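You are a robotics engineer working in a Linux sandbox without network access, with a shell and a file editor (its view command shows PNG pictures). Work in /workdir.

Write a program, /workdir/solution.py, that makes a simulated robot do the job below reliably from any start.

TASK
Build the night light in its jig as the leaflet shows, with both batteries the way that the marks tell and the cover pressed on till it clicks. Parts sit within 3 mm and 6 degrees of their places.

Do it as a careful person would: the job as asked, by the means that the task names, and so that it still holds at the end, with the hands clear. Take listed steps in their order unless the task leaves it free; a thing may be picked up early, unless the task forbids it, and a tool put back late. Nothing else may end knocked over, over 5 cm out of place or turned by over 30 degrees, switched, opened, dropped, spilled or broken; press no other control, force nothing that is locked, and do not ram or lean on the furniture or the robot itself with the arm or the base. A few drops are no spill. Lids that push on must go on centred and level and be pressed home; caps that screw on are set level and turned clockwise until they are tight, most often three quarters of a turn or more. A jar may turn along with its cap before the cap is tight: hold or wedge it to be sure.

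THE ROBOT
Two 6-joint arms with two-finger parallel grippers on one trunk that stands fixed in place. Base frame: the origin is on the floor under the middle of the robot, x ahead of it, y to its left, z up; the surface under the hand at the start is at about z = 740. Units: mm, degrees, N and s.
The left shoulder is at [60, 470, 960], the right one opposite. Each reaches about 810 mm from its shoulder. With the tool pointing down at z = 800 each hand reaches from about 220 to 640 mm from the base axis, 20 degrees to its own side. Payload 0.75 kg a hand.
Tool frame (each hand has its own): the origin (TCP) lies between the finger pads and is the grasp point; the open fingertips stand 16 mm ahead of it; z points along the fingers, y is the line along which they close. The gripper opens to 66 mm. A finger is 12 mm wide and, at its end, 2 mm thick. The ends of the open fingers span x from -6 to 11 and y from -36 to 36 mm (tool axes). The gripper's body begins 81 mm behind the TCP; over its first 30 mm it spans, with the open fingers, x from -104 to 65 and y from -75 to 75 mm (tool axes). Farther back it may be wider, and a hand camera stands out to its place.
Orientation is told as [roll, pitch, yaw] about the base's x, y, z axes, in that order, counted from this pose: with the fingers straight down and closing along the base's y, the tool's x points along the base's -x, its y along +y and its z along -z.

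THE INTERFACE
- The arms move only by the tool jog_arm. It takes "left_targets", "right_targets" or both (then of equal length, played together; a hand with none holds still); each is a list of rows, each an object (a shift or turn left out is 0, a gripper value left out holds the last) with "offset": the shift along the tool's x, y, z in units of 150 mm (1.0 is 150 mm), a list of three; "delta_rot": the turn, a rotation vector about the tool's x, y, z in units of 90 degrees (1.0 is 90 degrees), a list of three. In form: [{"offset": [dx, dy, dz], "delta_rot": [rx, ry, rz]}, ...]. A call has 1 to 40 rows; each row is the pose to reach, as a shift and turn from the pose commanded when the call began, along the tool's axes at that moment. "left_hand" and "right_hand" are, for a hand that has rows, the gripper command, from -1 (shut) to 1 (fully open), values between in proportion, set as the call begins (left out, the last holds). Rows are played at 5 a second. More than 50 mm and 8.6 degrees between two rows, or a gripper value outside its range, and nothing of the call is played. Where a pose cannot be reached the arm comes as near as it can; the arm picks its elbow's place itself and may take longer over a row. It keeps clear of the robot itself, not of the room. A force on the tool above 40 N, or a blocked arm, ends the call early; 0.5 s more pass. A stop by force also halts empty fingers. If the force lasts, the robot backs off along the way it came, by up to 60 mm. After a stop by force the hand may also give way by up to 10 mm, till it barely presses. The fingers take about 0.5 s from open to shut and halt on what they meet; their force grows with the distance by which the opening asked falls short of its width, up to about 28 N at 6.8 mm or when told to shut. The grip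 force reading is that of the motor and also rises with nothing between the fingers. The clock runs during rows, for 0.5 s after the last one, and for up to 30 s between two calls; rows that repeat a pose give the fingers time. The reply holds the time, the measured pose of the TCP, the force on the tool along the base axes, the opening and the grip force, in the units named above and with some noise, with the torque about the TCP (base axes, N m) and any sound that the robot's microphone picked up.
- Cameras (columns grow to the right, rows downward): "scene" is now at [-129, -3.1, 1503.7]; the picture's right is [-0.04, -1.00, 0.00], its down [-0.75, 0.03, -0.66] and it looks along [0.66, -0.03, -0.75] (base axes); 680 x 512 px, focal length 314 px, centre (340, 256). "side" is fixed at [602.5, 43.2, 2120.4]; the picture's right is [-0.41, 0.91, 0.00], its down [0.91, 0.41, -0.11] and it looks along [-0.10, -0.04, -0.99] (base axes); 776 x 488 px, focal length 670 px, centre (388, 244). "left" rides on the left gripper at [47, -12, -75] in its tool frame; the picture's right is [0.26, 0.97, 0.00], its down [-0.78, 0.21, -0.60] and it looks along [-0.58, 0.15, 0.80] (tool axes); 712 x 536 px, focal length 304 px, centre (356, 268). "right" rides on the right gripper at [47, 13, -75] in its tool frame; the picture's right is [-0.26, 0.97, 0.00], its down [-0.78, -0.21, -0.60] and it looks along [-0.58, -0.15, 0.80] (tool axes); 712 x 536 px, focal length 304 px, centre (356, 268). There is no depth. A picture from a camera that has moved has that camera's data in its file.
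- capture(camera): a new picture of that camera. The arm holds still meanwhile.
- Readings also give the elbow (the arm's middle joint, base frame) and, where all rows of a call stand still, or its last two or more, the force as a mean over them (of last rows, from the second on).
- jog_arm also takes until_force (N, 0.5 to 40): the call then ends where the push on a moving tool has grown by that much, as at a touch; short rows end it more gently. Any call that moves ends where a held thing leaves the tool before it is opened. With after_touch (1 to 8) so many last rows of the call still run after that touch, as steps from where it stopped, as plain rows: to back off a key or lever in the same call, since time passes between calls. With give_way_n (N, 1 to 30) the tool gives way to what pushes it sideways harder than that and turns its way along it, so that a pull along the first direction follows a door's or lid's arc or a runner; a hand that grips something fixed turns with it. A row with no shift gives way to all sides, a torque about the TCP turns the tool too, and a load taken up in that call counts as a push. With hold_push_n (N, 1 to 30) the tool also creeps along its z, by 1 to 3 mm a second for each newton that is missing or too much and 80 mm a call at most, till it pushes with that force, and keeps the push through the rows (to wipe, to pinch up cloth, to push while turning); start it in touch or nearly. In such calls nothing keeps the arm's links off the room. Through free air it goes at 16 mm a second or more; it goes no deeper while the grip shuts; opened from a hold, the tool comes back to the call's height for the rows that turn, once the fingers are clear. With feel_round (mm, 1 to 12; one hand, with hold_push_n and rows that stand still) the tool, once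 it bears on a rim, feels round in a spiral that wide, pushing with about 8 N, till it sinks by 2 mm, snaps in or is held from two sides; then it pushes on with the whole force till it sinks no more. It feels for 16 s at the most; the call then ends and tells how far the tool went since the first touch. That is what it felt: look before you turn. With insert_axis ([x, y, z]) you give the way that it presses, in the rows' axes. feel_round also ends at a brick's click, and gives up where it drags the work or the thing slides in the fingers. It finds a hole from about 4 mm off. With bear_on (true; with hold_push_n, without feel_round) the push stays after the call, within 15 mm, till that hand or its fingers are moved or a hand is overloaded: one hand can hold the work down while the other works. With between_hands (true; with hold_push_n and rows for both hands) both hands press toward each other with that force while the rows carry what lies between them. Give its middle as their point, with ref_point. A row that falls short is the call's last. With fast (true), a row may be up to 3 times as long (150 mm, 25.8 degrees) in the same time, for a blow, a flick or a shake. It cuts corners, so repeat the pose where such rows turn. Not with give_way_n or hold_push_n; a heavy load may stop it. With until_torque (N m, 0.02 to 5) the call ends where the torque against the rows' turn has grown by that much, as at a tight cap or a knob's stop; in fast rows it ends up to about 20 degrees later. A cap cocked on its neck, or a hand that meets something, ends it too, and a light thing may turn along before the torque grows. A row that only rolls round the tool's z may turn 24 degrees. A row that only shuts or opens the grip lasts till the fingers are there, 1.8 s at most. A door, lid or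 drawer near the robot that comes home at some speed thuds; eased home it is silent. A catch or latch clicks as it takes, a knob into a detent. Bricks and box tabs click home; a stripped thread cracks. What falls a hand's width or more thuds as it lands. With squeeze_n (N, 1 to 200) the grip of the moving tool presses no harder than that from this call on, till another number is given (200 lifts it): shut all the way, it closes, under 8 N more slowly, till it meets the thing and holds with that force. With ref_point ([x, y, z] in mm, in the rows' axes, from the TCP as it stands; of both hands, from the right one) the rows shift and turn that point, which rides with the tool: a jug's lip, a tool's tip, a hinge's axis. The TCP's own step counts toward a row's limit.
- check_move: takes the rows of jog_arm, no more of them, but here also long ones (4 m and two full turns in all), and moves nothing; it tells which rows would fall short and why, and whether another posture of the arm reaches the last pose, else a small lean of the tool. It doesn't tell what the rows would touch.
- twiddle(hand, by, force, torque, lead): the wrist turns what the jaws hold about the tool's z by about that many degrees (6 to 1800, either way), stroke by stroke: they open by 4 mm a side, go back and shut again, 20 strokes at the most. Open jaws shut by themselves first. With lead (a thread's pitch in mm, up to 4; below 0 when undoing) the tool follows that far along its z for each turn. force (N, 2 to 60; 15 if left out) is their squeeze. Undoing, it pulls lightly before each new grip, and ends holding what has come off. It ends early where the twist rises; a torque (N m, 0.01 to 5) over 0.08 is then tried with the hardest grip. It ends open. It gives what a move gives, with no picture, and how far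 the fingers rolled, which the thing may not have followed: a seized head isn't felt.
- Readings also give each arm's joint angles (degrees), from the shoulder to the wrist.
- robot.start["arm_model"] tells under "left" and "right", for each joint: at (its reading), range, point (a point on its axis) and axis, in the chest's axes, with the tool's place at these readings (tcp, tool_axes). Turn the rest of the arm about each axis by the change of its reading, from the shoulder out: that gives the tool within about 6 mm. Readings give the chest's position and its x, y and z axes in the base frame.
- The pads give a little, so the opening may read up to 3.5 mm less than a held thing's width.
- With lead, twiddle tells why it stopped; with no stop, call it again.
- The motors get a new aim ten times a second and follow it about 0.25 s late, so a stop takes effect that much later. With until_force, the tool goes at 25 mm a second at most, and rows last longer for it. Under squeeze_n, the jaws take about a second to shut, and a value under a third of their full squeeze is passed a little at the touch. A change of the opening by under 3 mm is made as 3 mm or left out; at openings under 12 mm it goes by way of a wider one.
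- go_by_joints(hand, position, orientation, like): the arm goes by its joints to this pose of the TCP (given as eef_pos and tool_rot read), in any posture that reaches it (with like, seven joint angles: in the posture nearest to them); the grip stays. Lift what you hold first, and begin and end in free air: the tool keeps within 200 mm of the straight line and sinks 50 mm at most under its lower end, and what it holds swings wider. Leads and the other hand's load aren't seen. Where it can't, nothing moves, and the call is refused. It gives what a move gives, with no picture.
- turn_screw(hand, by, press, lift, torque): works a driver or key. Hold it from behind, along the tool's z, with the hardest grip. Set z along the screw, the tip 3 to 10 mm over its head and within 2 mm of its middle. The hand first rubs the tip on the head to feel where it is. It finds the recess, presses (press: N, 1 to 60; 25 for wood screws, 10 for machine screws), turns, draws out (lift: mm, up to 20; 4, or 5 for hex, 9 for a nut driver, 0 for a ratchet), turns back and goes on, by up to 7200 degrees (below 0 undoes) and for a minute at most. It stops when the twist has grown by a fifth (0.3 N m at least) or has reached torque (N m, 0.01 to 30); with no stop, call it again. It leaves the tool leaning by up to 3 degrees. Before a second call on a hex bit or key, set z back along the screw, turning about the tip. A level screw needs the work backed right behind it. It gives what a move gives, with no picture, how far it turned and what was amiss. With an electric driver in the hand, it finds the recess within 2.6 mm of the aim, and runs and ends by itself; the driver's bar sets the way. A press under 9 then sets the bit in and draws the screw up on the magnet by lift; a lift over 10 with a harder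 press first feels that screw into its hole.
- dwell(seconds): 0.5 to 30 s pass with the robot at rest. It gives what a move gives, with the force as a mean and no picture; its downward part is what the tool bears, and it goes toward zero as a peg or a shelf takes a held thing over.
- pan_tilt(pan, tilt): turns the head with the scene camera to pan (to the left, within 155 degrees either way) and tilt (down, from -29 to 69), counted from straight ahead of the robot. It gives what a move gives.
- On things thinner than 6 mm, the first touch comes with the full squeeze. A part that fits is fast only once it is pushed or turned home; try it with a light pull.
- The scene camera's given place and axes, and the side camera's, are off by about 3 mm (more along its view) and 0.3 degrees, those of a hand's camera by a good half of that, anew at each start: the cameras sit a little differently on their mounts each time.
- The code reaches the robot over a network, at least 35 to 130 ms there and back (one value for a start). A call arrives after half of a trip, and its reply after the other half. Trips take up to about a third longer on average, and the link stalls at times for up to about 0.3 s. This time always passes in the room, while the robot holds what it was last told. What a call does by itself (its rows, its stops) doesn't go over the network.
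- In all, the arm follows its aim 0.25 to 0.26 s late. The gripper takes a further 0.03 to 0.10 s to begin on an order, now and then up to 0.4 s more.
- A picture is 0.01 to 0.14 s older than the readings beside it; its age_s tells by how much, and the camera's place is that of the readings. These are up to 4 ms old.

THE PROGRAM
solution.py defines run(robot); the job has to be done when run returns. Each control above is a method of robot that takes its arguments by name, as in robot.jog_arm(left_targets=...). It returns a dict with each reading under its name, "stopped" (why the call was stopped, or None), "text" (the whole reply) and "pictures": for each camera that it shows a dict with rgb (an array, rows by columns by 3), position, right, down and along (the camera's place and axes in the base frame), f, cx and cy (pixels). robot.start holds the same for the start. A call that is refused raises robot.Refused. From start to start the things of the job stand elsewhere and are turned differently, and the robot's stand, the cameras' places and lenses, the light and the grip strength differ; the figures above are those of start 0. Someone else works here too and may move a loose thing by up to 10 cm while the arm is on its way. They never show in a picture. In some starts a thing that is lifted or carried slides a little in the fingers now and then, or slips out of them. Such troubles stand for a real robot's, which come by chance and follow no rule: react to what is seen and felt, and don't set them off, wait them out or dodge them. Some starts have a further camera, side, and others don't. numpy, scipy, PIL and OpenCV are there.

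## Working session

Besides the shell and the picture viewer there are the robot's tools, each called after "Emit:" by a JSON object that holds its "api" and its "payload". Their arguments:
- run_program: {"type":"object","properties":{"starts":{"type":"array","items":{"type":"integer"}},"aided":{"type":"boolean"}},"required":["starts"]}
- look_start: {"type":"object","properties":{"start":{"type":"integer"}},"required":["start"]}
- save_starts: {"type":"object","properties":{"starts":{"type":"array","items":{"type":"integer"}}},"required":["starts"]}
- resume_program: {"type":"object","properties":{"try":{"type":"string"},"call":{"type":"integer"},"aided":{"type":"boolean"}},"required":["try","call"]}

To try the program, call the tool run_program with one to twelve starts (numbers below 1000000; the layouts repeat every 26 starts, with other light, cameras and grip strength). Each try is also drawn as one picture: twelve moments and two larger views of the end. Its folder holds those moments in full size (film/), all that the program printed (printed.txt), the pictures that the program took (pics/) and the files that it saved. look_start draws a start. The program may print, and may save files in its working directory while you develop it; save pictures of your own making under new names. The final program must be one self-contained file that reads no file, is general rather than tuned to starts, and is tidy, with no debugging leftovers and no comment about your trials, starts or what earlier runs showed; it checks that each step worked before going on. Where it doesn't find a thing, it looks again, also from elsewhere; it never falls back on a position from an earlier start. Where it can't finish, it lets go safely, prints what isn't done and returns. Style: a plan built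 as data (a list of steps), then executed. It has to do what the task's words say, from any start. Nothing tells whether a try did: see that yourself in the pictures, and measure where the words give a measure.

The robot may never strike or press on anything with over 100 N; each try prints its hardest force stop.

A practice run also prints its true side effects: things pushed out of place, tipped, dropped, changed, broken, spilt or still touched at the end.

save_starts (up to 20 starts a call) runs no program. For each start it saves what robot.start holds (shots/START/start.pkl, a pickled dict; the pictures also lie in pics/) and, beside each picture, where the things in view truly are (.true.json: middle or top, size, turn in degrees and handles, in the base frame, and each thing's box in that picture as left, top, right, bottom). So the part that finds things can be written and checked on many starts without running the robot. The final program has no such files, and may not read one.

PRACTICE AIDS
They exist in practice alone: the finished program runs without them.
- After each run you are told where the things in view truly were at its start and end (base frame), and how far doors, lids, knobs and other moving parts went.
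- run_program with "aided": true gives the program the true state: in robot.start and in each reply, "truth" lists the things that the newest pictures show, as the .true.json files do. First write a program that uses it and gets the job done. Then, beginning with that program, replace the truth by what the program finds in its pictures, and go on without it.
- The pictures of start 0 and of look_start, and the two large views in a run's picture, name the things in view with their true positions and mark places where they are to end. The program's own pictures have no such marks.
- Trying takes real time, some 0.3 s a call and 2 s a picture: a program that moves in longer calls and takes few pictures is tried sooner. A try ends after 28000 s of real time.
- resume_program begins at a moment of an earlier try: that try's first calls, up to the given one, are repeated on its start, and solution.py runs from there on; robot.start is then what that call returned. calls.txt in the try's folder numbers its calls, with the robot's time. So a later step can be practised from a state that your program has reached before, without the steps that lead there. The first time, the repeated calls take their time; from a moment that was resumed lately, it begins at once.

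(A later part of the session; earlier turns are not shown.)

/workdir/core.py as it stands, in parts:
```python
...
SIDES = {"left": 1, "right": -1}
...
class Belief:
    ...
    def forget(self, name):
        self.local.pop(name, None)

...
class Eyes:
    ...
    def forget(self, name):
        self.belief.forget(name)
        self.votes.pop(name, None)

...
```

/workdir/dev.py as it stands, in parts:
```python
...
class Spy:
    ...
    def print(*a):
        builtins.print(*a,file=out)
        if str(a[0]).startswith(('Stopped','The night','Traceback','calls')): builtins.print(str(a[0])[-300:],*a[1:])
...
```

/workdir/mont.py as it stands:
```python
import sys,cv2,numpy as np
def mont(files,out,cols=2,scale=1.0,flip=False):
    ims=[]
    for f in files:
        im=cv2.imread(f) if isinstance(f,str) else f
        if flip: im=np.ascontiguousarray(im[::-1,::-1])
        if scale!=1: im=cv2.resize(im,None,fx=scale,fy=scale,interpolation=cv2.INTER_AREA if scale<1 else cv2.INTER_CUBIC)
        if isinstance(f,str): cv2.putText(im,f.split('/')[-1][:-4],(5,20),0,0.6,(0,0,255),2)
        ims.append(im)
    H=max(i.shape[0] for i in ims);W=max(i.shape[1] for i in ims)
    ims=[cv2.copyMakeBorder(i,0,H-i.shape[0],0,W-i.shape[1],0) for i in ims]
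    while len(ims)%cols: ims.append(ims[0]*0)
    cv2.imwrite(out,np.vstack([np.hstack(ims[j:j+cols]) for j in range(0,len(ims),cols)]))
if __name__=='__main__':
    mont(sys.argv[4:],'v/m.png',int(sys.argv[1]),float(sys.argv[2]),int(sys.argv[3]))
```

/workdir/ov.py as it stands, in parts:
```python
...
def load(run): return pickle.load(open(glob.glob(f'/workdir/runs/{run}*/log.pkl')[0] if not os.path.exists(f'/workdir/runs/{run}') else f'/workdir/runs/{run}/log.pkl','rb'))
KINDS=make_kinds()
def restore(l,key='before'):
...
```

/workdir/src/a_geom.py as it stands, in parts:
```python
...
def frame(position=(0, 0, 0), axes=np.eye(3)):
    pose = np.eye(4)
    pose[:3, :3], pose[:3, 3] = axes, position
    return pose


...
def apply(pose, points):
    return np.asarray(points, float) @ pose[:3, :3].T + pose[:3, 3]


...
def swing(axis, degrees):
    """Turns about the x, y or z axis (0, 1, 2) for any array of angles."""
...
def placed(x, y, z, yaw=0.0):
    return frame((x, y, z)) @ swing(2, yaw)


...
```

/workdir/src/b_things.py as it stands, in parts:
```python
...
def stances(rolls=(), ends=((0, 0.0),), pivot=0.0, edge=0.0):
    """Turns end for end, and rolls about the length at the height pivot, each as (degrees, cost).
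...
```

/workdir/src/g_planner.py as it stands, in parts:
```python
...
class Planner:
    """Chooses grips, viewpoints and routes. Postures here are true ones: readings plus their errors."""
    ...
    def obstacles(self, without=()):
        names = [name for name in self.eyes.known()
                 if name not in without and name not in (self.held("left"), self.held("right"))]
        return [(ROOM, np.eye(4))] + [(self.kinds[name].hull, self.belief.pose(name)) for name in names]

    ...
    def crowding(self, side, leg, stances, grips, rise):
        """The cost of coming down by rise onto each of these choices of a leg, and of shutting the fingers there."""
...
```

```bash
cd /workdir && cat src/d_arms.py src/e_belief.py src/h_hands.py
```

```text
# ---------------------------------------------------------------- the arms

SIDES = {"left": 1, "right": -1}
OTHER = {"left": "right", "right": "left"}
SHOULDER = np.array([60.0, 470.0, 960.0])
UPPER_ARM, FOREARM, HAND = np.array([60.0, 0.0, 300.0]), 300.0, 199.7
UPPER_LENGTH, BEND = np.linalg.norm(UPPER_ARM), np.degrees(np.arctan2(UPPER_ARM[0], UPPER_ARM[2]))
JOINT_AXES = (2, 1, 1, 2, 1, 2)
LINKS = [frame(shift) for shift in (0 * Z, UPPER_ARM, FOREARM * Z, 0 * Z, 0 * Z, HAND * Z)]
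LOWEST = np.array([-120, -100, BEND + 8, -150, 10, -174])
HIGHEST = np.array([120, 69.8, 170, 150, 125, 174])
FRICTION = np.array([0.22, 0.72, 0.28, 0.16, 0.12, 0.2])
EASING = np.array([0.5, 1, 1, 0.5, 1, 0.5])
TOOL_DOWN = np.diag([-1.0, 1.0, -1.0])
PARKED = np.array([0.0, 0.0, 95.0, 0.0, 85.0, 0.0])


class Trouble(Exception):
    """A step went wrong in a way that a fresh try may mend."""


def joint_signs(side):
    return np.array([-SIDES[side], 1, 1, -SIDES[side], 1, -SIDES[side]])


def links(side, joints):
    """The frame of each joint and, last, of the tool."""
    pose, frames = frame(SHOULDER * [1, SIDES[side], 1]), []
    for axis, angle, link in zip(JOINT_AXES, np.moveaxis(joints * joint_signs(side), -1, 0), LINKS):
        frames.append(pose @ swing(axis, angle))
        pose = frames[-1] @ link
    return frames + [pose]


def tool_at(side, joints):
    return links(side, joints)[-1]


def joint_slopes(side, joints, pose):
    """The twist of a frame that rides on the tool, for one degree of each joint."""
    back = inv(pose)
    return np.array([adjoint(back @ link)[:, 3 + axis] for link, axis in zip(links(side, joints), JOINT_AXES)]).T \
        * joint_signs(side)


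def wrist_of(tool):
    return tool[..., :3, 3] - HAND * tool[..., :3, 2]


def joints_for(side, tool):
    """The elbow-up posture for any array of tool poses; the elbow is straight where they are out of reach."""
    x, y, z = np.moveaxis(wrist_of(tool) - SHOULDER * [1, SIDES[side], 1], -1, 0)
    cosine = (x * x + y * y + z * z - UPPER_LENGTH ** 2 - FOREARM ** 2) / (2 * UPPER_LENGTH * FOREARM)
    elbow = np.arccos(np.clip(cosine, -1, 1))
    pitch = np.arctan2(np.hypot(x, y), z) - np.arctan2(FOREARM * np.sin(elbow), UPPER_LENGTH + FOREARM * np.cos(elbow))
    azimuth, pitch, elbow = np.degrees([np.arctan2(y, x), pitch, elbow])
    rest = np.swapaxes(swing(2, azimuth) @ swing(1, pitch + elbow), -1, -2) @ tool
    wrist = np.degrees([np.arctan2(rest[..., 1, 2], rest[..., 0, 2]), np.arccos(np.clip(rest[..., 2, 2], -1, 1)),
                        np.arctan2(rest[..., 2, 1], -rest[..., 2, 0])])
    return np.stack([azimuth, pitch - BEND, elbow + BEND, *wrist], -1) * joint_signs(side)


def strain(joints, leeway=0.0):
    """How near postures are to the joints' ends and to singular postures; infinite when too near."""
    turn_, shoulder, elbow, roll, wrist, twist = np.moveaxis(joints, -1, 0)
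    nearness = np.stack([(np.abs(turn_) - 90) / 25, (shoulder - 60) / 8.5, (BEND + 36 - elbow) / 20, (elbow - 140) / 25,
                         (np.abs(roll) - 80) / 45, (40 - wrist) / 22, (wrist - 100) / 20, (np.abs(twist) - 150) / 18])
    squares = np.maximum(nearness, 0) ** 2
    return np.where(nearness.max(0) > 1 + leeway, np.inf, 3 * squares.sum(0) + 20 * squares[1] ** 3)


def sag(side, joints):
    """How far the arm's weight draws each joint beyond its command."""
    elbow, tool = (np.linalg.norm(link[:2, 3] - SHOULDER[:2] * [1, SIDES[side]]) for link in links(side, joints)[2::4])
    return np.array([0, 1.65 * tool / 665, 0.45 * (tool - elbow) / 370, 0, 0, 0])


def read_tool(reply, side):
    axes = Rotation.from_euler("xyz", reply[f"{side}_tool_rot"], degrees=True).as_matrix() @ TOOL_DOWN
    return frame(reply[f"{side}_eef_pos"], axes)


def sharpen(side, joints, tool):
    """Joint readings refined by the finer reading of the tool's pose."""
    weights = np.array([10, 10, 10, 25, 25, 25])
    rough = tool_at(side, joints)
    slopes = weights[:, None] * joint_slopes(side, joints, rough)
    return joints + np.linalg.solve(slopes.T @ slopes + 1000 * np.eye(6), slopes.T @ (weights * to_twist(inv(rough) @ tool)))


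def between(side, start, end, pace):
    """Postures from start (left out) to end, so close that the tool goes at most pace mm or pace / 4 degrees."""
    tools = tool_at(side, np.linspace(start, end, 9))
    way = np.max([apart(a, b) for a, b in zip(tools, tools[1:])], 0) * [8, 32]
    return np.linspace(start, end, int(max(*way, 4 * np.abs(end - start).max()) / pace) + 2)[1:]


FINGER_SECTIONS = ((16, -2, 8, 0.25, 1.95), (-30, -17.7, 17.5, 4.4, 21.2), (-42, -21, 28, 6, 32), (-80, -21, 28, 8, 32))
GRIPPER_BLOCKS = ((0, 0, 66, 150, -112, -81), (0, 0, 66, 80, -170, -112), (-72, 0, 80, 48, -140, -95),
                  (52, 0, 28, 50, -100, -68))


@lru_cache(maxsize=64)
def finger_solids(gap):
    rings = np.array([[(x, y + gap / 2, z) for x, y in ((x1, y0), (x1, y1), (x0, y1), (x0, y0))]
                      for z, x0, x1, y0, y1 in FINGER_SECTIONS])
    return [Solid(rings[k] * [1, side, 1], rings[k + 1] * [1, side, 1], "finger", k == 0)
            for side in (-1, 1) for k in range(3)]


GRIPPER_BODY = [box(*block, "finger", False) for block in GRIPPER_BLOCKS]


def skin(solids, spacing):
    """Points along the edges of solids."""
    ends = np.vstack([solid.edges for solid in solids])
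    points = np.vstack([np.linspace(a, b, int(np.linalg.norm(b - a) / spacing) + 2) for a, b in ends])
    return np.unique(np.round(points, 1), axis=0)


def gripper_points():
    """Points on the shut gripper, their shifts for 1 mm of opening, and the berth that each needs."""
    fingers = finger_solids(0)
    moving = np.vstack([skin(fingers[::3], 4), skin(fingers[1::3] + fingers[2::3], 14)])
    points = np.vstack([moving, skin(GRIPPER_BODY, 14), grid(range(-20, 21, 20), range(-60, 61, 15), -81)])
    shifts = np.sign(points) * Y / 2 * (np.arange(len(points)) < len(moving))[:, None]
    return points, shifts, np.interp(points[:, 2], (-80, -30, 16), (5, 2, 0))


class Arm:
    """One arm: its readings, and commands that make up for the sag and the friction of its joints.

    aim is the tool pose that the robot was last told, and sent the posture that this should lead to. trim is
    what has to be added to a wished posture hereabouts. drag tells for each joint which way it went last.
    """

    def __init__(self, side):
        self.side, self.aim, self.sent, self.joints, self.gap = side, None, None, None, None
        self.drag, self.trim = np.zeros(6), np.zeros(6)

    def read(self, reply):
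        joints = np.delete(reply[f"{self.side}_joint angles"], 2)
        self.joints = sharpen(self.side, joints, read_tool(reply, self.side))
        self.gap = reply[f"{self.side}_finger_gap"]

    def commands(self, postures, calm=0):
        """The joint commands that lead through these postures; in the last calm ones, friction holds the arm sideways."""
        commands = []
        for index, posture in enumerate(postures + self.trim):
            self.drag = np.clip(self.drag + (posture - self.sent) / (0.03 + 0.06 * FRICTION), -1, 1)
            self.drag *= EASING if index >= len(postures) - calm else 1
            self.sent = posture
            commands.append(np.clip(posture - sag(self.side, posture) + FRICTION * self.drag, LOWEST, HIGHEST))
        return commands


class Arms:
    """The robot's calls. clicks counts the clicks that it has heard."""

    def __init__(self, robot):
        self.robot, self.arms, self.clicks = robot, {side: Arm(side) for side in SIDES}, 0
        for arm in self.arms.values():
            arm.read(robot.start)

    def __getitem__(self, side):
        return self.arms[side]

    def call(self, control, **arguments):
        try:
            reply = getattr(self.robot, control)(**arguments)
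        except self.robot.Refused as refusal:
            raise Trouble(f"{control} was refused: {refusal}") from refusal
        self.clicks += any(sound in str(reply.get("heard")) for sound in ("snap", "click"))
        return reply

    def picture(self, camera):
        return self.call("capture", camera=camera)["pictures"][camera]

    def move(self, side, aim, control, **arguments):
        """Makes a call that moves an arm; aim is its commanded pose afterwards, unless the call is cut short."""
        reply = self.call(control, **arguments)
        for arm in self.arms.values():
            arm.read(reply)
        self[side].aim = None if reply["stopped"] or "commanded pose is now" in reply["text"] else aim
        if aim is not None and self[side].aim is None:
            raise Trouble(f"the {side} arm was stopped: {reply['stopped']}")

    def go(self, side, posture):
        """Goes by the joints, through free air; this also makes the commanded pose known."""
        arm = self[side]
        arm.sent, arm.drag, arm.trim = arm.joints, np.zeros(6), np.zeros(6)
        command = arm.commands(posture[None])[0]
        aim = tool_at(side, command)
        angles = Rotation.from_matrix(aim[:3, :3] @ TOOL_DOWN).as_euler("xyz", degrees=True)
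        self.move(side, aim, "go_by_joints", hand=side, position=aim[:3, 3].tolist(), orientation=angles.tolist(),
                  like=np.insert(command, 2, 0).tolist())

    def relax(self, side):
        """Takes the load off an arm where it stands."""
        self.go(side, self[side].joints)

    def jog(self, side, aims, **options):
        twists = [to_twist(inv(self[side].aim) @ aim) for aim in aims]
        rows = [{"offset": (twist[:3] / 150).tolist(), "delta_rot": (twist[3:] / 90).tolist()} for twist in twists]
        self.move(side, aims[-1], "jog_arm", **{f"{side}_targets": rows}, **options)

    def follow(self, side, postures, calm=0):
        commands = [joints_for(side, self[side].aim), *self[side].commands(postures, calm)]
        commands = np.vstack([between(side, a, b, 32) for a, b in zip(commands, commands[1:] + commands[-1:])])
        for first in range(0, len(commands), 40):
            self.jog(side, tool_at(side, commands[first:first + 40]))

    def grip(self, side, gap):
        self.jog(side, [self[side].aim] * 3, **{f"{side}_hand": float(np.clip(gap / 33 - 1, -1, 1))})

    def push_till_click(self, side, forces):
        """Bears down ever harder, along the way in which the shoulder yields; tells whether something clicked."""
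        arm, clicks = self[side], self.clicks
        axis = unit(joint_slopes(side, arm.joints, tool_at(side, arm.joints))[:3, 1])
        rows = [{"offset": [0, 0, 0], "delta_rot": [0, 0, 0]}] * 15
        for force in forces:
            if self.clicks == clicks:
                self.move(side, None, "jog_arm", **{f"{side}_targets": rows}, hold_push_n=force, insert_axis=axis.tolist())
        self.relax(side)
        return self.clicks > clicks


# ---------------------------------------------------------------- what is where

JOINT_ERRORS = spread(0.6, 0.7, 1.2, 2.0, 2.0, 4.0)
HAND_PLAY = spread(0.5, 0.5, 0.5, 0.2, 0.2, 0.2)
MOUNT_ERROR = spread(1.5, 1.5, 3.0, 0.2, 0.2, 0.2)
MODEL_ERROR = spread(0.1, 0.1, 0.15, 0.15, 0.1, 0.08)


class Belief:
    """A Kalman filter over a tree of frames, with six numbers to each.

    "left" is that arm, with the errors of its joint readings; "left hand" is the true tool, which has some
    play of its own; "left camera" rides on it. A thing hangs on the base frame or on the hand that holds it.
    """

    def __init__(self, arms):
        self.local, self.parent, self.slot, self.doubt = {}, {}, {}, np.zeros((0, 0))
        self.joints = {side: arms[side].joints for side in SIDES}
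        for side in SIDES:
            self.put(side, np.zeros(6), JOINT_ERRORS)
            self.put(f"{side} hand", np.eye(4), HAND_PLAY, side)

    def put(self, name, local, doubt, parent=None):
        if name not in self.slot:
            self.slot[name] = slice(len(self.doubt), len(self.doubt) + 6)
            self.doubt = np.pad(self.doubt, (0, 6))
        self.local[name], self.parent[name], slot = local, parent, self.slot[name]
        self.doubt[slot] = self.doubt[:, slot] = 0
        self.doubt[slot, slot] = doubt

    def forget(self, name):
        self.local.pop(name, None)

    def hang(self, name, parent, doubt):
        """Lets a thing ride on another frame from now on, where it is."""
        slopes, local = self.slopes(parent, name), self.relative(parent, name)
        shared, slot = slopes @ self.doubt, self.slot[name]
        own = shared @ slopes.T
        self.doubt[slot], self.doubt[:, slot] = shared, shared.T
        self.doubt[slot, slot] = own + doubt
        self.local[name], self.parent[name] = local, parent

    def loosen(self, name, doubt):
        self.doubt[self.slot[name], self.slot[name]] += doubt

    def follow(self, side, joints):
        """Takes new joint readings; the farther the hand went, the less its former play tells."""
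        way, angle = apart(tool_at(side, self.joints[side]), tool_at(side, joints))
        kept, hand = np.exp(-way / 120 - angle / 30 - 0.003), f"{side} hand"
        self.joints[side], self.local[hand] = joints, from_twist(kept * to_twist(self.local[hand]))
        self.doubt[self.slot[hand]] *= kept
        self.doubt[:, self.slot[hand]] *= kept
        self.loosen(hand, (1 - kept ** 2) * HAND_PLAY)

    def pose(self, name):
        if name is None:
            return np.eye(4)
        if name in SIDES:
            return tool_at(name, self.joints[name] + self.local[name])
        return self.pose(self.parent[name]) @ self.local[name]

    def relative(self, viewer, name):
        return inv(self.pose(viewer)) @ self.pose(name)

    def slopes(self, viewer, name):
        """How the pose of a thing, as seen from the viewer, depends on all the numbers."""
        pose, slopes = self.pose(name), np.zeros((6, len(self.doubt)))
        for node, sign in ((name, 1), (viewer, -1)):
            while node is not None:
                slopes[:, self.slot[node]] += sign * (
                    joint_slopes(node, self.joints[node] + self.local[node], pose) if node in SIDES
                    else adjoint(inv(pose) @ self.pose(node)))
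                node = self.parent[node]
        return slopes

    def relative_doubt(self, viewer, name):
        slopes = self.slopes(viewer, name)
        return slopes @ self.doubt @ slopes.T

    def tell(self, viewer, name, pose, deviations):
        """Takes in a pose that is known without a picture."""
        self.learn(viewer, name, SimpleNamespace(pose=pose, knowledge=np.linalg.inv(spread(*deviations)), pull=np.zeros(6)))

    def learn(self, viewer, name, fit):
        """Takes in what a fit has measured."""
        blunt = np.linalg.inv(np.eye(6) + fit.knowledge @ MODEL_ERROR)
        knowledge, pull = blunt @ fit.knowledge, blunt @ fit.pull
        start, change = dict(self.local), np.zeros(len(self.doubt))
        for _ in range(3):
            slopes = self.slopes(viewer, name)
            shared = self.doubt @ slopes.T
            gain = shared @ np.linalg.inv(np.eye(6) + knowledge @ slopes @ shared)
            error = to_twist(inv(self.relative(viewer, name)) @ fit.pose) + slopes @ change
            change = gain @ (knowledge @ error + pull)
            for node, local in start.items():
                step = change[self.slot[node]]
                self.local[node] = local + step if node in SIDES else local @ from_twist(step)
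        self.doubt = self.doubt - gain @ knowledge @ shared.T
        self.doubt = (self.doubt + self.doubt.T) / 2


# ---------------------------------------------------------------- moving

def line(start, end, pace):
    """Poses from start (left out) to end, at most pace mm or pace / 3 degrees apart."""
    twist = to_twist(inv(start) @ end)
    shares = np.linspace(0, 1, int(np.abs(twist * [1, 1, 1, 3, 3, 3]).max() / pace) + 2)[1:]
    return [start @ from_twist(share * twist) for share in shares]


class Hands:
    """Moves the hands, and what they hold, to poses in the belief. A node is any frame that rides on an arm."""

    def __init__(self, planner):
        self.planner, self.eyes, self.arms, self.belief = planner, planner.eyes, planner.arms, planner.belief

    def posture_for(self, side, node, pose):
        """The true posture that brings a node to a pose."""
        return joints_for(side, pose @ self.belief.relative(node, side))

    def wished(self, side, node):
        """Where a node was last sent."""
        arm = self.arms[side]
        return tool_at(side, arm.sent - arm.trim + self.belief.local[side]) @ self.belief.relative(side, node)

    def height(self, node, goal):
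        return self.belief.pose(node)[2, 3] - goal[2, 3]

    def follow(self, side, postures, calm=0):
        self.arms.follow(side, postures - self.belief.local[side], calm)
        self.eyes.update()

    def grip(self, side, gap):
        if gap == 0 or abs(self.arms[side].gap - gap) > 1.5:
            self.arms.grip(side, gap)
            self.eyes.update()

    def travel(self, side, posture, alone=False):
        """Goes through free air; if there is no way, it first rises and then sends the other arm off."""
        remedies = [lambda: self.rise(side, 30)] + [lambda: self.park(OTHER[side], True)] * (not alone)
        while (way := self.planner.route(side, posture, self.arms[side].gap)) is None:
            if not remedies:
                raise Trouble(f"the {side} arm has no free way")
            remedies.pop()()
        self.arms[side].trim = np.zeros(6)
        self.follow(side, way)

    def park(self, side, alone=False):
        if np.abs(self.arms[side].joints - PARKED).max() > 8:
            self.travel(side, PARKED, alone)

    def watch(self, side, point, towards, distance, avoid=()):
        """Takes an empty hand to where its camera looks at a point, if there is such a place, and opens it wide."""
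        posture = self.planner.viewpoint(side, point, towards, distance, self.planner.obstacles() + list(avoid))
        if posture is not None:
            self.travel(side, posture)
            self.grip(side, 66)

    def slide(self, side, node, goal, pace=4.0):
        self.follow(side, self.posture_for(side, node, np.array(line(self.wished(side, node), goal, pace))))

    def rise(self, side, height):
        start = self.wished(side, side)
        poses = line(start, raised(start, height / 3), 3) + line(raised(start, height / 3), raised(start, height), 8)
        self.follow(side, self.posture_for(side, side, np.array(poses)))

    def come(self, side, node, goal, drop=9.0):
        """Comes straight down onto a pose from drop above it; so the joints' friction always acts the same way."""
        start, top = self.wished(side, node), raised(goal, drop)
        if apart(start, goal)[1] > 15 or self.planner.strain(side, self.posture_for(side, node, goal), 1.4 * LEEWAY) > 60:
            raise Trouble(f"the {side} arm can't get there from where it stands")
        lifted, descent = raised(start, max(top[2, 3] - start[2, 3], 0)), line(top, goal, 2.3)
        poses = line(start, lifted, 5) + line(lifted, top, 5) + [top] + descent
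        self.follow(side, self.posture_for(side, node, np.array(poses)), len(descent))

    def trim(self, side, node, goal, share):
        """Takes up a share of how far a node lies beside a pose, for the next moves."""
        arm, level = self.arms[side], raised(goal, self.height(node, goal))
        trim = arm.trim + share * (self.posture_for(side, node, level) - self.planner.posture(side))
        arm.trim = trim / max(np.abs(trim).max() / 1.5, 1)

    def sink(self, side, node, goal):
        """Lowers a node till it is at a pose, or till something holds it up."""
        lag = 0.0
        while (height := self.height(node, goal)) > 0.7 and lag < 5:
            step = np.clip(height + 0.5, 2, 4)
            self.slide(side, node, raised(self.wished(side, node), -step), 2.3)
            gain = height - self.height(node, goal)
            lag = lag + step - gain if gain < step / 2 else 0.0
```

```bash
cd /workdir && cat src/f_eyes.py; cat t_u3.py; cat t_u2.py
```

```text
# ---------------------------------------------------------------- looking

FIXED = spread(9, 9, 0.7, 0.15, 0.15, 3)
IN_SLOT = spread(1, 0.6, 0.4, 3, 0.4, 0.6)
LET_GO = spread(1.5, 1, 1.5, 1.5, 2, 1)
NUDGED = spread(0.1, 0.1, 0.1, 0.2, 0.2, 0.1)
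BENT = spread(3, 3, 3, 1, 1, 1)
PADS, TAPER = frame((3, 0, 10)), 0.09
PINCHED = spread(1, 0.4, 1, 1, 2, 0.7)
SLID = spread(5, 0.8, 5, 2, 8, 1.5)
GREEN = -8 * X
END_FOR_END = placed(*2 * GREEN, 180)
FEW = 12


def loose_doubt(name):
    return spread(8, 8, 5, 0.1 if name in BATTERIES else 4, 10 if name in BATTERIES else 4, 9)


def pad_doubt(hold, doubt):
    """Carries a doubt about a held part from the finger pads to the part's own frame."""
    lever = adjoint(inv(hold) @ PADS)
    return lever @ doubt @ lever.T


class Eyes:
    """Takes pictures and keeps the belief in step with them."""

    def __init__(self, arms, belief, kinds):
        self.arms, self.belief, self.kinds = arms, belief, kinds
        self.whites, self.mounts, self.votes, self.slots, self.spare_leads = {}, {}, {}, {}, {}
        self.fixed, self.view = set(FIXTURES), None

    def known(self):
        return [name for name in self.kinds if name in self.belief.local]

    def in_hand(self, name):
        return self.belief.parent[name] in ("left hand", "right hand")

    def update(self):
        for side in SIDES:
            self.belief.follow(side, self.arms[side].joints)

    def capture(self, side):
        view = View(self.arms.picture(side), self.whites.get(side))
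        self.whites[side], arm = view.white, self.arms[side]
        if side not in self.mounts:
            self.mounts[side] = inv(tool_at(side, arm.joints)) @ view.pose
            self.belief.put(f"{side} camera", self.mounts[side], MOUNT_ERROR, f"{side} hand")
        arm.joints = sharpen(side, arm.joints, view.pose @ inv(self.mounts[side]))
        self.update()
        return view

    def scene(self, camera, side=None, without=()):
        """All that is known, as shapes and poses in the frame of a camera at that pose."""
        shapes = [(ROOM, np.eye(4))]
        shapes += [(self.kinds[name].solids, self.belief.pose(name)) for name in self.known() if name not in without]
        for owner in SIDES:
            if f"{owner} hand" not in without:
                fingers = finger_solids(round(2 * self.arms[owner].gap) / 2)
                shapes.append((fingers + GRIPPER_BODY * (owner != side), self.belief.pose(f"{owner} hand")))
        return [(solids, inv(camera) @ pose) for solids, pose in shapes]

    def fit(self, view, side, name):
        """The best match near where the belief has a thing, from several beginnings where that is vague."""
        camera, kind = f"{side} camera", self.kinds.get(name)
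        solids = kind.solids if kind else finger_solids(round(2 * self.arms[side].gap) / 2)
        guess, doubt = self.belief.relative(camera, name), self.belief.relative_doubt(camera, name) + MODEL_ERROR
        match = partial(Fit, view, solids, guess, doubt, self.scene(self.belief.pose(camera), side, (name,)))
        fits, best = [match(guess, 1)], partial(max, key=attrgetter("merit"))
        if fits[0].expected < FEW:
            return fits[0]
        if fits[0].share < 0.8:
            scale = np.repeat([1, np.radians(solids[0].radius)], 3)
            sizes, ways = np.linalg.eigh(doubt * np.outer(scale, scale))
            fits += [match(guess @ from_twist(sign * np.sqrt(size) * way / scale), 0.6)
                     for size, way in zip(sizes[3:], ways.T[3:]) if size > 2.5 ** 2 for sign in (-1.3, 1.3)]
        for echo in kind.echoes if kind else ():
            if unit(echo) @ doubt[:3, :3] @ unit(echo) > 1.5 ** 2:
                pose = best(fits).pose
                fits += [match(pose @ frame(sign * echo), 0.3) for sign in (-1, 1)]
        return best(fits)

    def suspect(self, side, name):
        """Which frame may have moved, and how much, when a thing is not quite where it should be."""
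        if name in ("tray", "rack"):
            return name, FIXED
        if name in self.fixed or name not in self.kinds:
            return f"{side} hand", BENT
        return name, pad_doubt(self.belief.local[name], SLID) if self.in_hand(name) else loose_doubt(name)

    def is_twin(self, name, pose):
        """Whether a battery that seems to be at this pose is only the other one, in its bay."""
        return name in BATTERIES and any(np.linalg.norm(apply(pose, GREEN) - apply(self.belief.pose(other), GREEN)) < 12
                                         for other in self.fixed.intersection(BATTERIES) - {name})

    def track(self, view, side, name):
        """Refines a thing's pose. True if it was seen, False if it is missing, None if it is out of sight."""
        camera = f"{side} camera"
        if np.linalg.norm(self.belief.relative(camera, name)[:3, 3]) > 420:
            return None
        movable = name in self.kinds and name not in self.fixed
        if movable:
            self.belief.loosen(name, pad_doubt(self.belief.local[name], NUDGED) if self.in_hand(name) else NUDGED)
        fit = self.fit(view, side, name)
        edge_on = name in PANES and abs(unit(self.belief.relative(name, camera)[:3, 3] - 40 * Z)[1]) < 0.3
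        if fit.expected < FEW or edge_on and (fit.share < 0.8 or fit.surprise > 3):
            return None
        if fit.share < (0.92 if movable and self.kinds[name].echoes else 0.7) or fit.surprise > 3.5:
            doubt = self.belief.doubt.copy()
            self.belief.loosen(*self.suspect(side, name))
            second = self.fit(view, side, name)
            gain = min(0.15 * fit.count, 0.4 * (fit.expected - fit.count)) + 4 if fit.surprise <= 3.5 else -fit.count / 4
            if second.share > 0.62 and second.count > fit.count + gain:
                fit = second
            else:
                self.belief.doubt = doubt
        if fit.share < 0.55 or fit.surprise > 5 or self.is_twin(name, self.belief.pose(camera) @ fit.pose):
            return False
        self.belief.learn(camera, name, fit)
        if movable and self.belief.parent[name] is None:
            self.ground(name)
        return True

    def floor(self, name, pose):
        """The heights that a part's origin would have on each bit of the ground under and round it."""
        corners = self.kinds[name].hull[0].corners
        (length, width, _), bottom = corners.max(0) + 5, corners[:, 2].min()
        eye = pose[:3, 3] + 3000 * Z
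        rays = unit(apply(pose, grid(np.linspace(-length, length, 45), np.linspace(-width, width, 7), bottom)) - eye)
        others = [(self.kinds[other].hull, self.belief.pose(other)) for other in self.known()
                  if other != name and not self.in_hand(other)]
        return eye[2] + cast(others + [(ROOM, np.eye(4))], eye, rays)[0] * rays[:, 2] - bottom

    def ground(self, name):
        """Takes in that a loose thing lies flat on the lowest ground, unless something higher may prop it up."""
        pose = self.belief.pose(name)
        heights = self.floor(name, pose)
        flat = placed(*pose[:2, 3], heights.min(), heading(pose))
        if pose[2, 3] < flat[2, 3] + (6 if np.ptp(heights) < 1.5 else 1.5) and apart(pose, flat)[1] < 6:
            self.belief.tell(None, name, flat, (99, 99, 0.4, 0.4, 0.4, 99))

    def settle(self, name, place, camera):
        """Slides a place that was found in a picture along the line of sight, to the heights where the part may rest."""
        sight = place[:3, 3] - camera[:3, 3]
        low, high = np.clip(np.percentile(self.floor(name, place), (30, 94)) - place[2, 3], -16, 30)
        usual = np.clip(0, low, high)
        return [frame(sight * rise / sight[2]) @ place for rise in ((usual, high) if high > usual + 4 else (usual,))]

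    def sample(self, view, side, name, points):
        """Tones at points of a thing; not a number where they are out of the picture or hidden by something else."""
        camera = self.belief.pose(f"{side} camera")
        seen = apply(inv(camera) @ self.belief.pose(name), points)
        depth = cast(self.scene(camera, side, (name,)), np.zeros(3), unit(seen))[0]
        visible = view.inside(view.project(seen)) & (depth > np.linalg.norm(seen, axis=1) - 12)
        return np.where(visible[:, None], tone(view.colours(view.project(seen))), np.nan)

    def whiter_end(self, view, side, name):
        """Above zero if a battery's white cap is at the end where the belief has it, below if at the other."""
        eye = self.belief.relative(name, f"{side} camera")[:3, 3]
        across = unit(np.cross(X, eye))
        facing = [7 * (np.sin(angle) * across + np.cos(angle) * np.cross(across, X)) for angle in np.linspace(-0.6, 0.6, 5)]
        merits = []
        for places in ((12, 15, 18, 21), (-28, -31, -34, -37)):
            cap, flanks = (self.sample(view, side, name, np.vstack([grid(places, (0,), 0) + shift for shift in shifts]))
                           for shifts in (facing, (-10 * across, 10 * across)))
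            cap, flanks = cap[~np.isnan(cap[:, 0])], flanks[~np.isnan(flanks[:, 0])]
            if len(cap) < 6 or len(flanks) < 2:
                return 0.0
            light, *hues = np.median(cap, 0)
            merits.append(light - flanks[:, 0].mean() - 5 * max(np.linalg.norm(hues) - 0.02, 0))
        return merits[0] - merits[1]

    def check_ends(self, view, side, name):
        """Swaps the ends of a battery in the belief if most pictures speak for that; its green part stays in place."""
        votes = self.votes.get(name, 0) + np.clip(self.whiter_end(view, side, name), -0.4, 0.4)
        self.votes[name] = min(abs(votes), 0.8)
        if votes < 0:
            self.belief.put(name, self.belief.local[name] @ END_FOR_END, spread(2, 2, 2, 0.1, 3, 3), self.belief.parent[name])
            self.track(view, side, name)

    def redness(self, side, x):
        """How red the chassis is, in the last picture, where a mark at x would be."""
        spots = np.vstack([grid(x + np.arange(-4, 4.1), y + np.arange(-4, 4.1), 18) for y in (-MARK_SIDE, MARK_SIDE)])
        reds = np.sort(np.nan_to_num(self.sample(self.view, side, "jig", spots)[:, 1]))
        return reds[-12:].mean()

    def look(self, side, *names):
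        """Takes a picture and tracks the fixtures and these things; tells what track does for the last one."""
        self.view, seen = self.capture(side), {}
        for name in dict.fromkeys(FIXTURES + names):
            seen[name] = self.track(self.view, side, name) if name in self.belief.local else None
            if name in BATTERIES and seen[name] and self.belief.pose(name)[2, 3] < TABLE_TOP + 18 and not self.in_hand(name):
                self.check_ends(self.view, side, name)
        return seen[names[-1]] if names else None

    def forget(self, name):
        self.belief.forget(name)
        self.votes.pop(name, None)

    def take_hold(self, side, name):
        """Takes in that the fingers have shut on a part: they centre it, and turn a thin one square to them."""
        hold = self.belief.relative(f"{side} hand", name)
        across = hold[:3, np.argmax(np.abs(hold[1, :3]))]
        slant = np.degrees(np.cross(across, Y) * np.sign(across[1]))
        if self.arms[side].gap < 20:
            hold, slant = PADS @ frame(axes=turn(slant)) @ inv(PADS) @ hold, 0
        points = np.vstack([grid((-2, 3, 8), np.arange(-45, 45, 0.1), z) for z in range(-16, 17, 2)])
        _, ys, zs = points[self.kinds[name].hull[0].clearance(apply(inv(hold), points)) < 0].T
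        if len(ys):
            hold = frame(-Y * (np.max(ys + TAPER * zs) + np.min(ys - TAPER * zs)) / 2) @ hold
        self.belief.put(name, hold, pad_doubt(hold, PINCHED * (1 + np.linalg.norm(slant) / 3)), f"{side} hand")

    def let_go(self, name, parent):
        """Takes in that a part now rests on the parent. A battery is round, so its z is taken to point up."""
        self.belief.hang(name, parent, LET_GO)
        if name in BATTERIES:
            roll = np.degrees(np.arctan2(*self.belief.pose(name)[2, 1:3]))
            self.belief.local[name] = self.belief.local[name] @ swing(0, -roll)
            self.votes[name] = min(self.votes.get(name, 0), 0.15)

    def hidden(self, view, camera, side, name):
        """The pixels that show the robot or another thing which could be taken for this one."""
        width, height = view.size
        pixels = np.stack(np.meshgrid(np.arange(2, width, 4), np.arange(2, height, 4)), -1).astype(float)
        scene = self.scene(camera, side, (name,) if name in FIXTURES else (name, "tray", "jig"))[1:]
        depth, paint = np.reshape(cast(scene, np.zeros(3), view.rays(pixels).reshape(-1, 3)), (2, *pixels.shape[:2]))
        green = cv2.dilate(np.isin(paint, (PAINT["cell"], PAINT["green"])).astype(np.uint8), np.ones((3, 3), np.uint8))
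        return cv2.resize(green | np.isfinite(depth), (width, height), interpolation=cv2.INTER_NEAREST) > 0

    def leads(self, view, camera, side, name):
        """The places where a picture may show a thing, the likeliest first."""
        places = hunt(view, camera, self.kinds[name], self.hidden(view, camera, side, name))
        return [lead for place in places for lead in self.settle(name, place, camera)] if self.kinds[name].holds else places

    def survey(self, names):
        """Finds things roughly with the head camera, and notes their less likely places too."""
        view = View(self.arms.picture("scene"))
        self.update()
        for name in names:
            self.spare_leads[name] = self.leads(view, view.pose, None, name)
            if self.spare_leads[name]:
                self.belief.put(name, self.spare_leads[name].pop(0), FIXED if name in FIXTURES else loose_doubt(name))
                if name == "rack":
                    self.sort_panes(view)

    def sort_panes(self, view):
        """Tells by their colours which pane stands in which slot of the rack."""
        slots = [self.belief.pose("rack") @ slot for slot in RACK_SLOTS]

        def misfit(name, slot):
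            pane = self.kinds[name].solids[0]
            points = grid((-30, -15, 15, 30), (0,), 0) + (0.72 * pane.corners[:, 2].max() - 6) * Z
            tones = tone(view.colours(view.project(apply(inv(view.pose) @ slot, points))))
            return np.minimum(mismatch(tones, pane.paint), 20).sum()

        order = min(permutations(PANES), key=lambda names: sum(map(misfit, names, slots)))
        self.slots = dict(zip(order, RACK_SLOTS))
        for name, slot in self.slots.items():
            self.belief.put(name, slot, IN_SLOT, "rack")

    def search(self, side, name):
        """Looks for a loose thing all over the last picture of a hand's camera; tells whether it is there."""
        camera, found = self.belief.pose(f"{side} camera"), []
        self.forget(name)
        places = self.leads(self.view, camera, side, name)
        for place in places + [place @ END_FOR_END for place in places if name in BATTERIES]:
            self.belief.put(name, place, loose_doubt(name))
            fit = self.fit(self.view, side, name)
            size = self.kinds[name].solids[0].radius * self.view.f / np.linalg.norm(fit.pose[:3, 3])
            if fit.share > 0.62 and fit.count > max(FEW, size / 2) and not self.is_twin(name, camera @ fit.pose):
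                found.append((fit.merit, camera @ fit.pose))
        self.forget(name)
        if found:
            self.belief.put(name, max(found, key=itemgetter(0))[1], loose_doubt(name) / 4)
        return bool(found)
from ov import *
import time,dataclasses
L=load('028_start95')['looks'];N='upturned light bar'
KINDS[N]=dataclasses.replace(KINDS[N],puts=stances(),holds=[(56,0,-2,0,36,0)],margins=((11,0),))
e,v,p=restore(L[51],'after');b=e.belief;e.forget('light bar');P=Planner(e)
for s in SIDES: b.local[s]*=0
g,o,w,c=P.grips[N];obs=P.obstacles((N,))
lean=np.round(np.degrees(np.arctan2(-g[:,0,2],-g[:,2,2])));cam=g[:,2,0]>=0
def cost(pose,side='right'):
    leg=P.leg(side,N,pose,stances(),g,o,w,obs);i=np.arange(len(g))
    return leg.costs[0]+P.crowding(side,leg,0*i,i,28)
sel=[i for up in (1,0) for i in np.argsort(lean) if cam[i]==up and 18<=lean[i]<=60]
print(' '*16,' '.join('%3.0f%s'%(lean[i],'du'[int(cam[i])]) for i in sel))
def show(label,r):
    if np.isfinite(r[sel]).any(): print('%-16s'%label,' '.join('%4.0f'%r[i] if np.isfinite(r[i]) else '   -' for i in sel))
for x,y in ((340,-60),(400,-60),(400,60)):
    for yaw in range(-180,180,30): show('flat %d %d %d'%(x,y,yaw),cost(placed(x,y,740,yaw)))
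for slope in (55,70):
  tip=frame(-76*X)@swing(1,-slope)@frame((76,0,7))@swing(0,180)
  tip=frame(76*X)@swing(1,slope-180)@frame((76,0,-7))
  for x,y in ((340,-180),(340,-60),(400,-60),(400,60)):
    for yaw in range(-180,180,30): show('%d %d %d %d'%(slope,x,y,yaw),cost(placed(x,y,740,yaw)@tip))
print(tip,apply(tip,[(-76,0,0),(76,0,0),(-76,0,7),(76,0,7)]))
tip=frame(-76*X)@swing(1,-slope)@frame((76,0,7))@swing(0,180);print(apply(tip,[(-76,0,0),(76,0,0),(-76,0,7),(76,0,7)]))
from ov import *
import time
L=load('028_start95')['looks'];N='upturned light bar'
e,v,p=restore(L[51],'after');b=e.belief;e.forget('light bar');P=Planner(e)
for pose in (placed(625,-95,740,-93),placed(420,-60,740,-40),placed(550,160,748,-80),placed(350,0,740,0),placed(660,100,740,-90)):
    b.put(N,pose,loose_doubt(N));t=time.time();c=P.clear_off(N)
    if not c: print('none',time.time()-t);continue
    b.put(N,inv(c.grip),IN_SEAT,c.side+' hand');put=P.put(c,c.place);T=c.place@put[1]@c.grip
    print(c.side,'%.1f'%c.cost,apply(c.grip,[3,0,16]),'rest',c.place[:2,3],heading(c.place),'put',put[0],'slope %.0f'%np.degrees(np.arcsin(abs(put[1][2,0]))),'tool z',T[:3,2],T[:3,3],joints_for(c.side,T),'%.0f s'%(time.time()-t))
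```

```bash
cd /workdir && cat > t_u4.py <<'E'
from ov import *
import time,dataclasses
L=load('028_start95')['looks'];N='upturned light bar'
KINDS[N]=dataclasses.replace(KINDS[N],puts=stances(),holds=[(56,0,1.5,0,36,0)],margins=((11,0),))
e,v,p=restore(L[51],'after');b=e.belief;e.forget('light bar');P=Planner(e)
for s in SIDES: b.local[s]*=0
g,o,w,c=P.grips[N];obs=P.obstacles((N,))
lean=np.round(np.degrees(np.arctan2(-g[:,0,2],-g[:,2,2])));cam=g[:,2,0]>=0
def cost(pose,side='right'):
    leg=P.leg(side,N,pose,stances(),g,o,w,obs);i=np.arange(len(g))
    return leg.costs[0]+P.crowding(side,leg,0*i,i,28)
sel=[i for up in (1,0) for i in np.argsort(lean) if cam[i]==up and 0<=lean[i]<=60]
print(' '*16,' '.join('%3.0f%s'%(lean[i],'du'[int(cam[i])]) for i in sel))
def show(label,r):
    if np.isfinite(r[sel]).any(): print('%-16s'%label,' '.join('%4.0f'%r[i] if np.isfinite(r[i]) else '   -' for i in sel))
for x,y in ((340,-60),(400,-60),(400,-180)):
    for yaw in range(-180,180,30): show('flat %d %d %d'%(x,y,yaw),cost(placed(x,y,740,yaw)))
for slope in (55,70):
  tip=frame(76*X)@swing(1,slope-180)@frame((76,0,-7))
  for x,y in ((340,-180),(400,-60)):
    for yaw in range(-180,180,30): show('%d %d %d %d'%(slope,x,y,yaw),cost(placed(x,y,740,yaw)@tip))
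  print(apply(tip,[(-76,0,0),(76,0,0),(-76,0,7),(76,0,7)]))
E
python t_u4.py
```

```text
                  -0u  -0u   6u  12u  18u  24u  30u  36u  42u  48u  54u  60u   6d  12d  18d  24d  30d  36d  42d  48d  54d  60d
flat 340 -60 -180    1    1    3    -    -    -    -    -    -    -    -    -    1    1    -    -    -    -    -    -    -    -
flat 340 -60 -150    1    1    3    -    -    -    -    -    -    -    -    -    1    2    3    -    -    -    -    -    -    -
flat 340 -60 -120    -    1    -    -    -    -    -    -    -    -    -    -    1    2    4    -    -    -    -    -    -    -
flat 340 -60 -90    1    1    1    1    2    2    3    2    2    -    -    -    1    1    2    2    3    2    2    2    7    -
flat 340 -60 -60    1    1    1    1    1    1    1    1    1    -    -    -    1    1    1    1    1    1    1    1    6    -
flat 340 -60 -30    1    1    1    1    1    1    1    -    -    -    -    -    1    1    1    1    1    1    1    5    -    -
flat 340 -60 0      1    1    1    1    1   18    -    -    -    -    -    -    1    1    1    6    -    -    -    -    -    -
flat 340 -60 30     1    2    1    9    -    -    -    -    -    -    -    -    2    3    -    -    -    -    -    -    -    -
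flat 340 -60 60     1    -    1    -    -    -    -    -    -    -    -    -    -    -    -    -    -    -    -    -    -    -
flat 340 -60 90     1    1    1    2    -    -    -    -    -    -    -    -    1    1    -    -    -    -    -    -    -    -
flat 340 -60 120    1    1    1    1    1    1   15    -    -    -    -    -    1    1    1    1    6    -    -    -    -    -
flat 340 -60 150    1    1    3    -    -    -    -    -    -    -    -    -    1    1    1    -    -    -    -    -    -    -
flat 400 -60 -180    1    1    1    1    6    -    -    -    -    -    -    -    1    1    1    1    1    1    1    1    -    -
flat 400 -60 -150    2    1    1    1    2    7    -    -    -    -    -    -    1    1    2    4    -    -    5    -    -    -
flat 400 -60 -120    -    1    4    3    4    -    -    -    -    -    -    -    1    1    3    -    -    -    -    -    -    -
flat 400 -60 -90    1    1    1    1    1    1    2    1    1    -    -    -    1    1    1    1    2    1    1    1    6    -
flat 400 -60 -60    1    1    1    1    1    1    1    1    1    -    -    -    1    1    1    1    1    1    1    -    -    -
flat 400 -60 -30    1    1    1    1    1    1    7    -    -    -    -    -    1    1    1    1    4    -    -    -    -    -
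flat 400 -60 0      1    1    4    -    -    -    -    -    -    -    -    -    2    -    -    -    -    -    -    -    -    -
flat 400 -60 30     4    3    -    -    -    -    -    -    -    -    -    -    -    -    -    -    -    -    -    -    -    -
flat 400 -60 60     7    -    -    -    -    -    -    -    -    -    -    -    -    -    -    -    -    -    -    -    -    -
flat 400 -60 90     1    1    -    -    -    -    -    -    -    -    -    -   10    -    -    -    -    -    -    -    -    -
flat 400 -60 120    1    1    1    1    5    -    -    -    -    -    -    -    1    1    3    -    -    -    -    -    -    -
flat 400 -60 150    1    1    1    1    1    5    -    -    -    -    -    -    1    1    1    1    1    1    1    1    -    -
flat 400 -180 -180    1    1    1    2    7    -    -    -    -    -    -    -    1    2    2    2    2    2    1    2    -    -
flat 400 -180 -150    4    1    4    4    -    -    -    -    -    -    -    -    2    3    -    -    -    -    -    -    -    -
flat 400 -180 -120    2    1    2    3    -    -    -    -    -    -    -    -    2    3    -    -    -    6    -    -    -    -
flat 400 -180 -90    1    1    1    1    2    2    1    4    4    -    -    -    1    1    2    2    1    2    4    4    -    -
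flat 400 -180 -60    1    1    1    1    1    -    -    -    -    -    -    -    1    1    1    -    -    -    -    -    -    -
flat 400 -180 -30    1    1    1    1    1    2    -    -    -    -    -    -    1    1    1    1    1    1    -    -    -    -
flat 400 -180 0     1    1    1    1    1    1    5    -    -    -    -    -    1    1    1    1    2    -    -    -    -    -
flat 400 -180 30    1    -    1    1    1   16    -    -    -    -    -    -    -    -    -    -    -    -    -    -    -    -
flat 400 -180 60    1    3    1    1    1    5    -    -    -    -    -    -    3    3    3    4    -    -    -    -    -    -
flat 400 -180 90    1    1    1    1    1    1    1   14    -    -    -    -    1    1    1    1    1    5    -    -    -    -
flat 400 -180 120    1    1    1    1    1    1    1    1    1    -    -    -    1    1    1    1    1    1    1    1    6    -
flat 400 -180 150    1    1    1    1    1    5    -    -    -    -    -    -    1    1    1    1    1    1    1    1    -    -
55 340 -180 -60     -    -    -    -    -    -    -    -    -    1    0    0    -    -    -    -    -    -    -    1    0    0
55 340 -180 -30     -    -    -    -    -    -    -    -    -    0    0    0    -    -    -    -    -    -    -    -    -    -
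55 340 -180 0       -    -    -    -    -    -    -    -    -    2    1    0    -    -    -    -    -    -    -    -    -    -
55 340 -180 90      -    -    -    -    -    -    -    -    4    2    1    0    -    -    -    -    -    -    2    1    1    0
55 340 -180 120     -    -    -    -    -    -    -    2    0    0    0    0    -    -    -    -    -    -    1    0    0    0
55 340 -180 150     -    -    -    -    -    -    -    -    1    1    0    0    -    -    -    -    -    -    -    2    -    0
55 400 -60 -30      -    -    -    -    -    -    -    -    -    0    0    0    -    -    -    -    -    -    -    0    0    0
55 400 -60 0        -    -    -    -    -    -    -    -    -    0    0    0    -    -    -    -    -    -    -    0    0    0
55 400 -60 90       -    -    -    -    -    4    3    2    2    1    1    1    -    -    -    -    -    -    3    1    1    1
55 400 -60 120      -    -    -    -    -    2    0    0    0    0    0    0    -    -    -    -    -    -    -    1    0    0
[[ 81.73   0.     4.02]
 [ -5.45   0.   128.53]
 [ 76.     0.     0.  ]
 [-11.18   0.   124.51]]
70 340 -180 -180    -    -    -    -    -    -    -    -    -    2    1    0    -    -    -    -    -    -    -    2    1    0
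70 340 -180 -150    -    -    -    -    -    -    -    -    -    -    -    5    -    -    -    -    -    -    -    -    -    2
70 340 -180 -120    -    -    -    -    -    -    -    -    -    -    -    -    -    -    -    -    -    -    -    -    -    3
70 340 -180 -90     -    -    -    -    -    -    -    -    -    2    1    0    -    -    -    -    -    -    -    2    1    0
70 340 -180 -60     -    -    -    -    2    1    1    0    0    0    0    0    -    -    -    1    1    0    0    0    0    0
70 340 -180 -30     -    -    -    -    -    -    0    0    0    0    0    0    -    -    -    -    0    0    5    -    0    0
70 340 -180 0       -    -    -    -    -    -    2    1    1    0    0    0    -    -    -    -    1    -    -    -    0    0
70 340 -180 30      -    -    -    -    -    -    -    -    -    -    -    5    -    -    -    -    -    -    -    -    -    -
70 340 -180 90      -    -    -    -    -    4    2    1    1    0    0    0    -    -    -    1    1    1    1    0    0    0
70 340 -180 120     -    -    1    0    0    0    0    0    0    0    0    0    -    -    -    0    0    0    0    0    0    0
70 340 -180 150     -    -    -    3    2    1    0    0    0    0    0    0    -    -    -    1    0    0    0    0    0    0
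70 400 -60 -60      -    -    -    -    -    -    -    -    -    -    -    2    -    -    -    -    -    -    -    -    -    3
70 400 -60 -30      -    -    -    -    -    0    0    0    0    0    0    0    -    -    -    0    0    0    0    0    0    0
70 400 -60 0        -    -    -    -    -    -    1    0    0    0    0    0    -    -    -    -    1    0    0    0    0    0
70 400 -60 30       -    -    -    -    -    -    -    -    -    4    3    2    -    -    -    -    -    -    -    -    3    3
70 400 -60 90       -    -    -    3    3    2    2    1    1    0    0    0    -    -    -    2    2    1    1    0    0    0
70 400 -60 120      -    -    -    0    0    0    0    0    0    0    0    0    -    -    -    0    0    0    0    0    0    0
70 400 -60 150      -    -    -    -    -    -    -   20    2    0    0    0    -    -    -    -    -    -    3    0    0    0
[[ 82.58   0.     2.39]
 [ 30.59   0.   145.23]
 [ 76.     0.     0.  ]
 [ 24.01   0.   142.83]]
```

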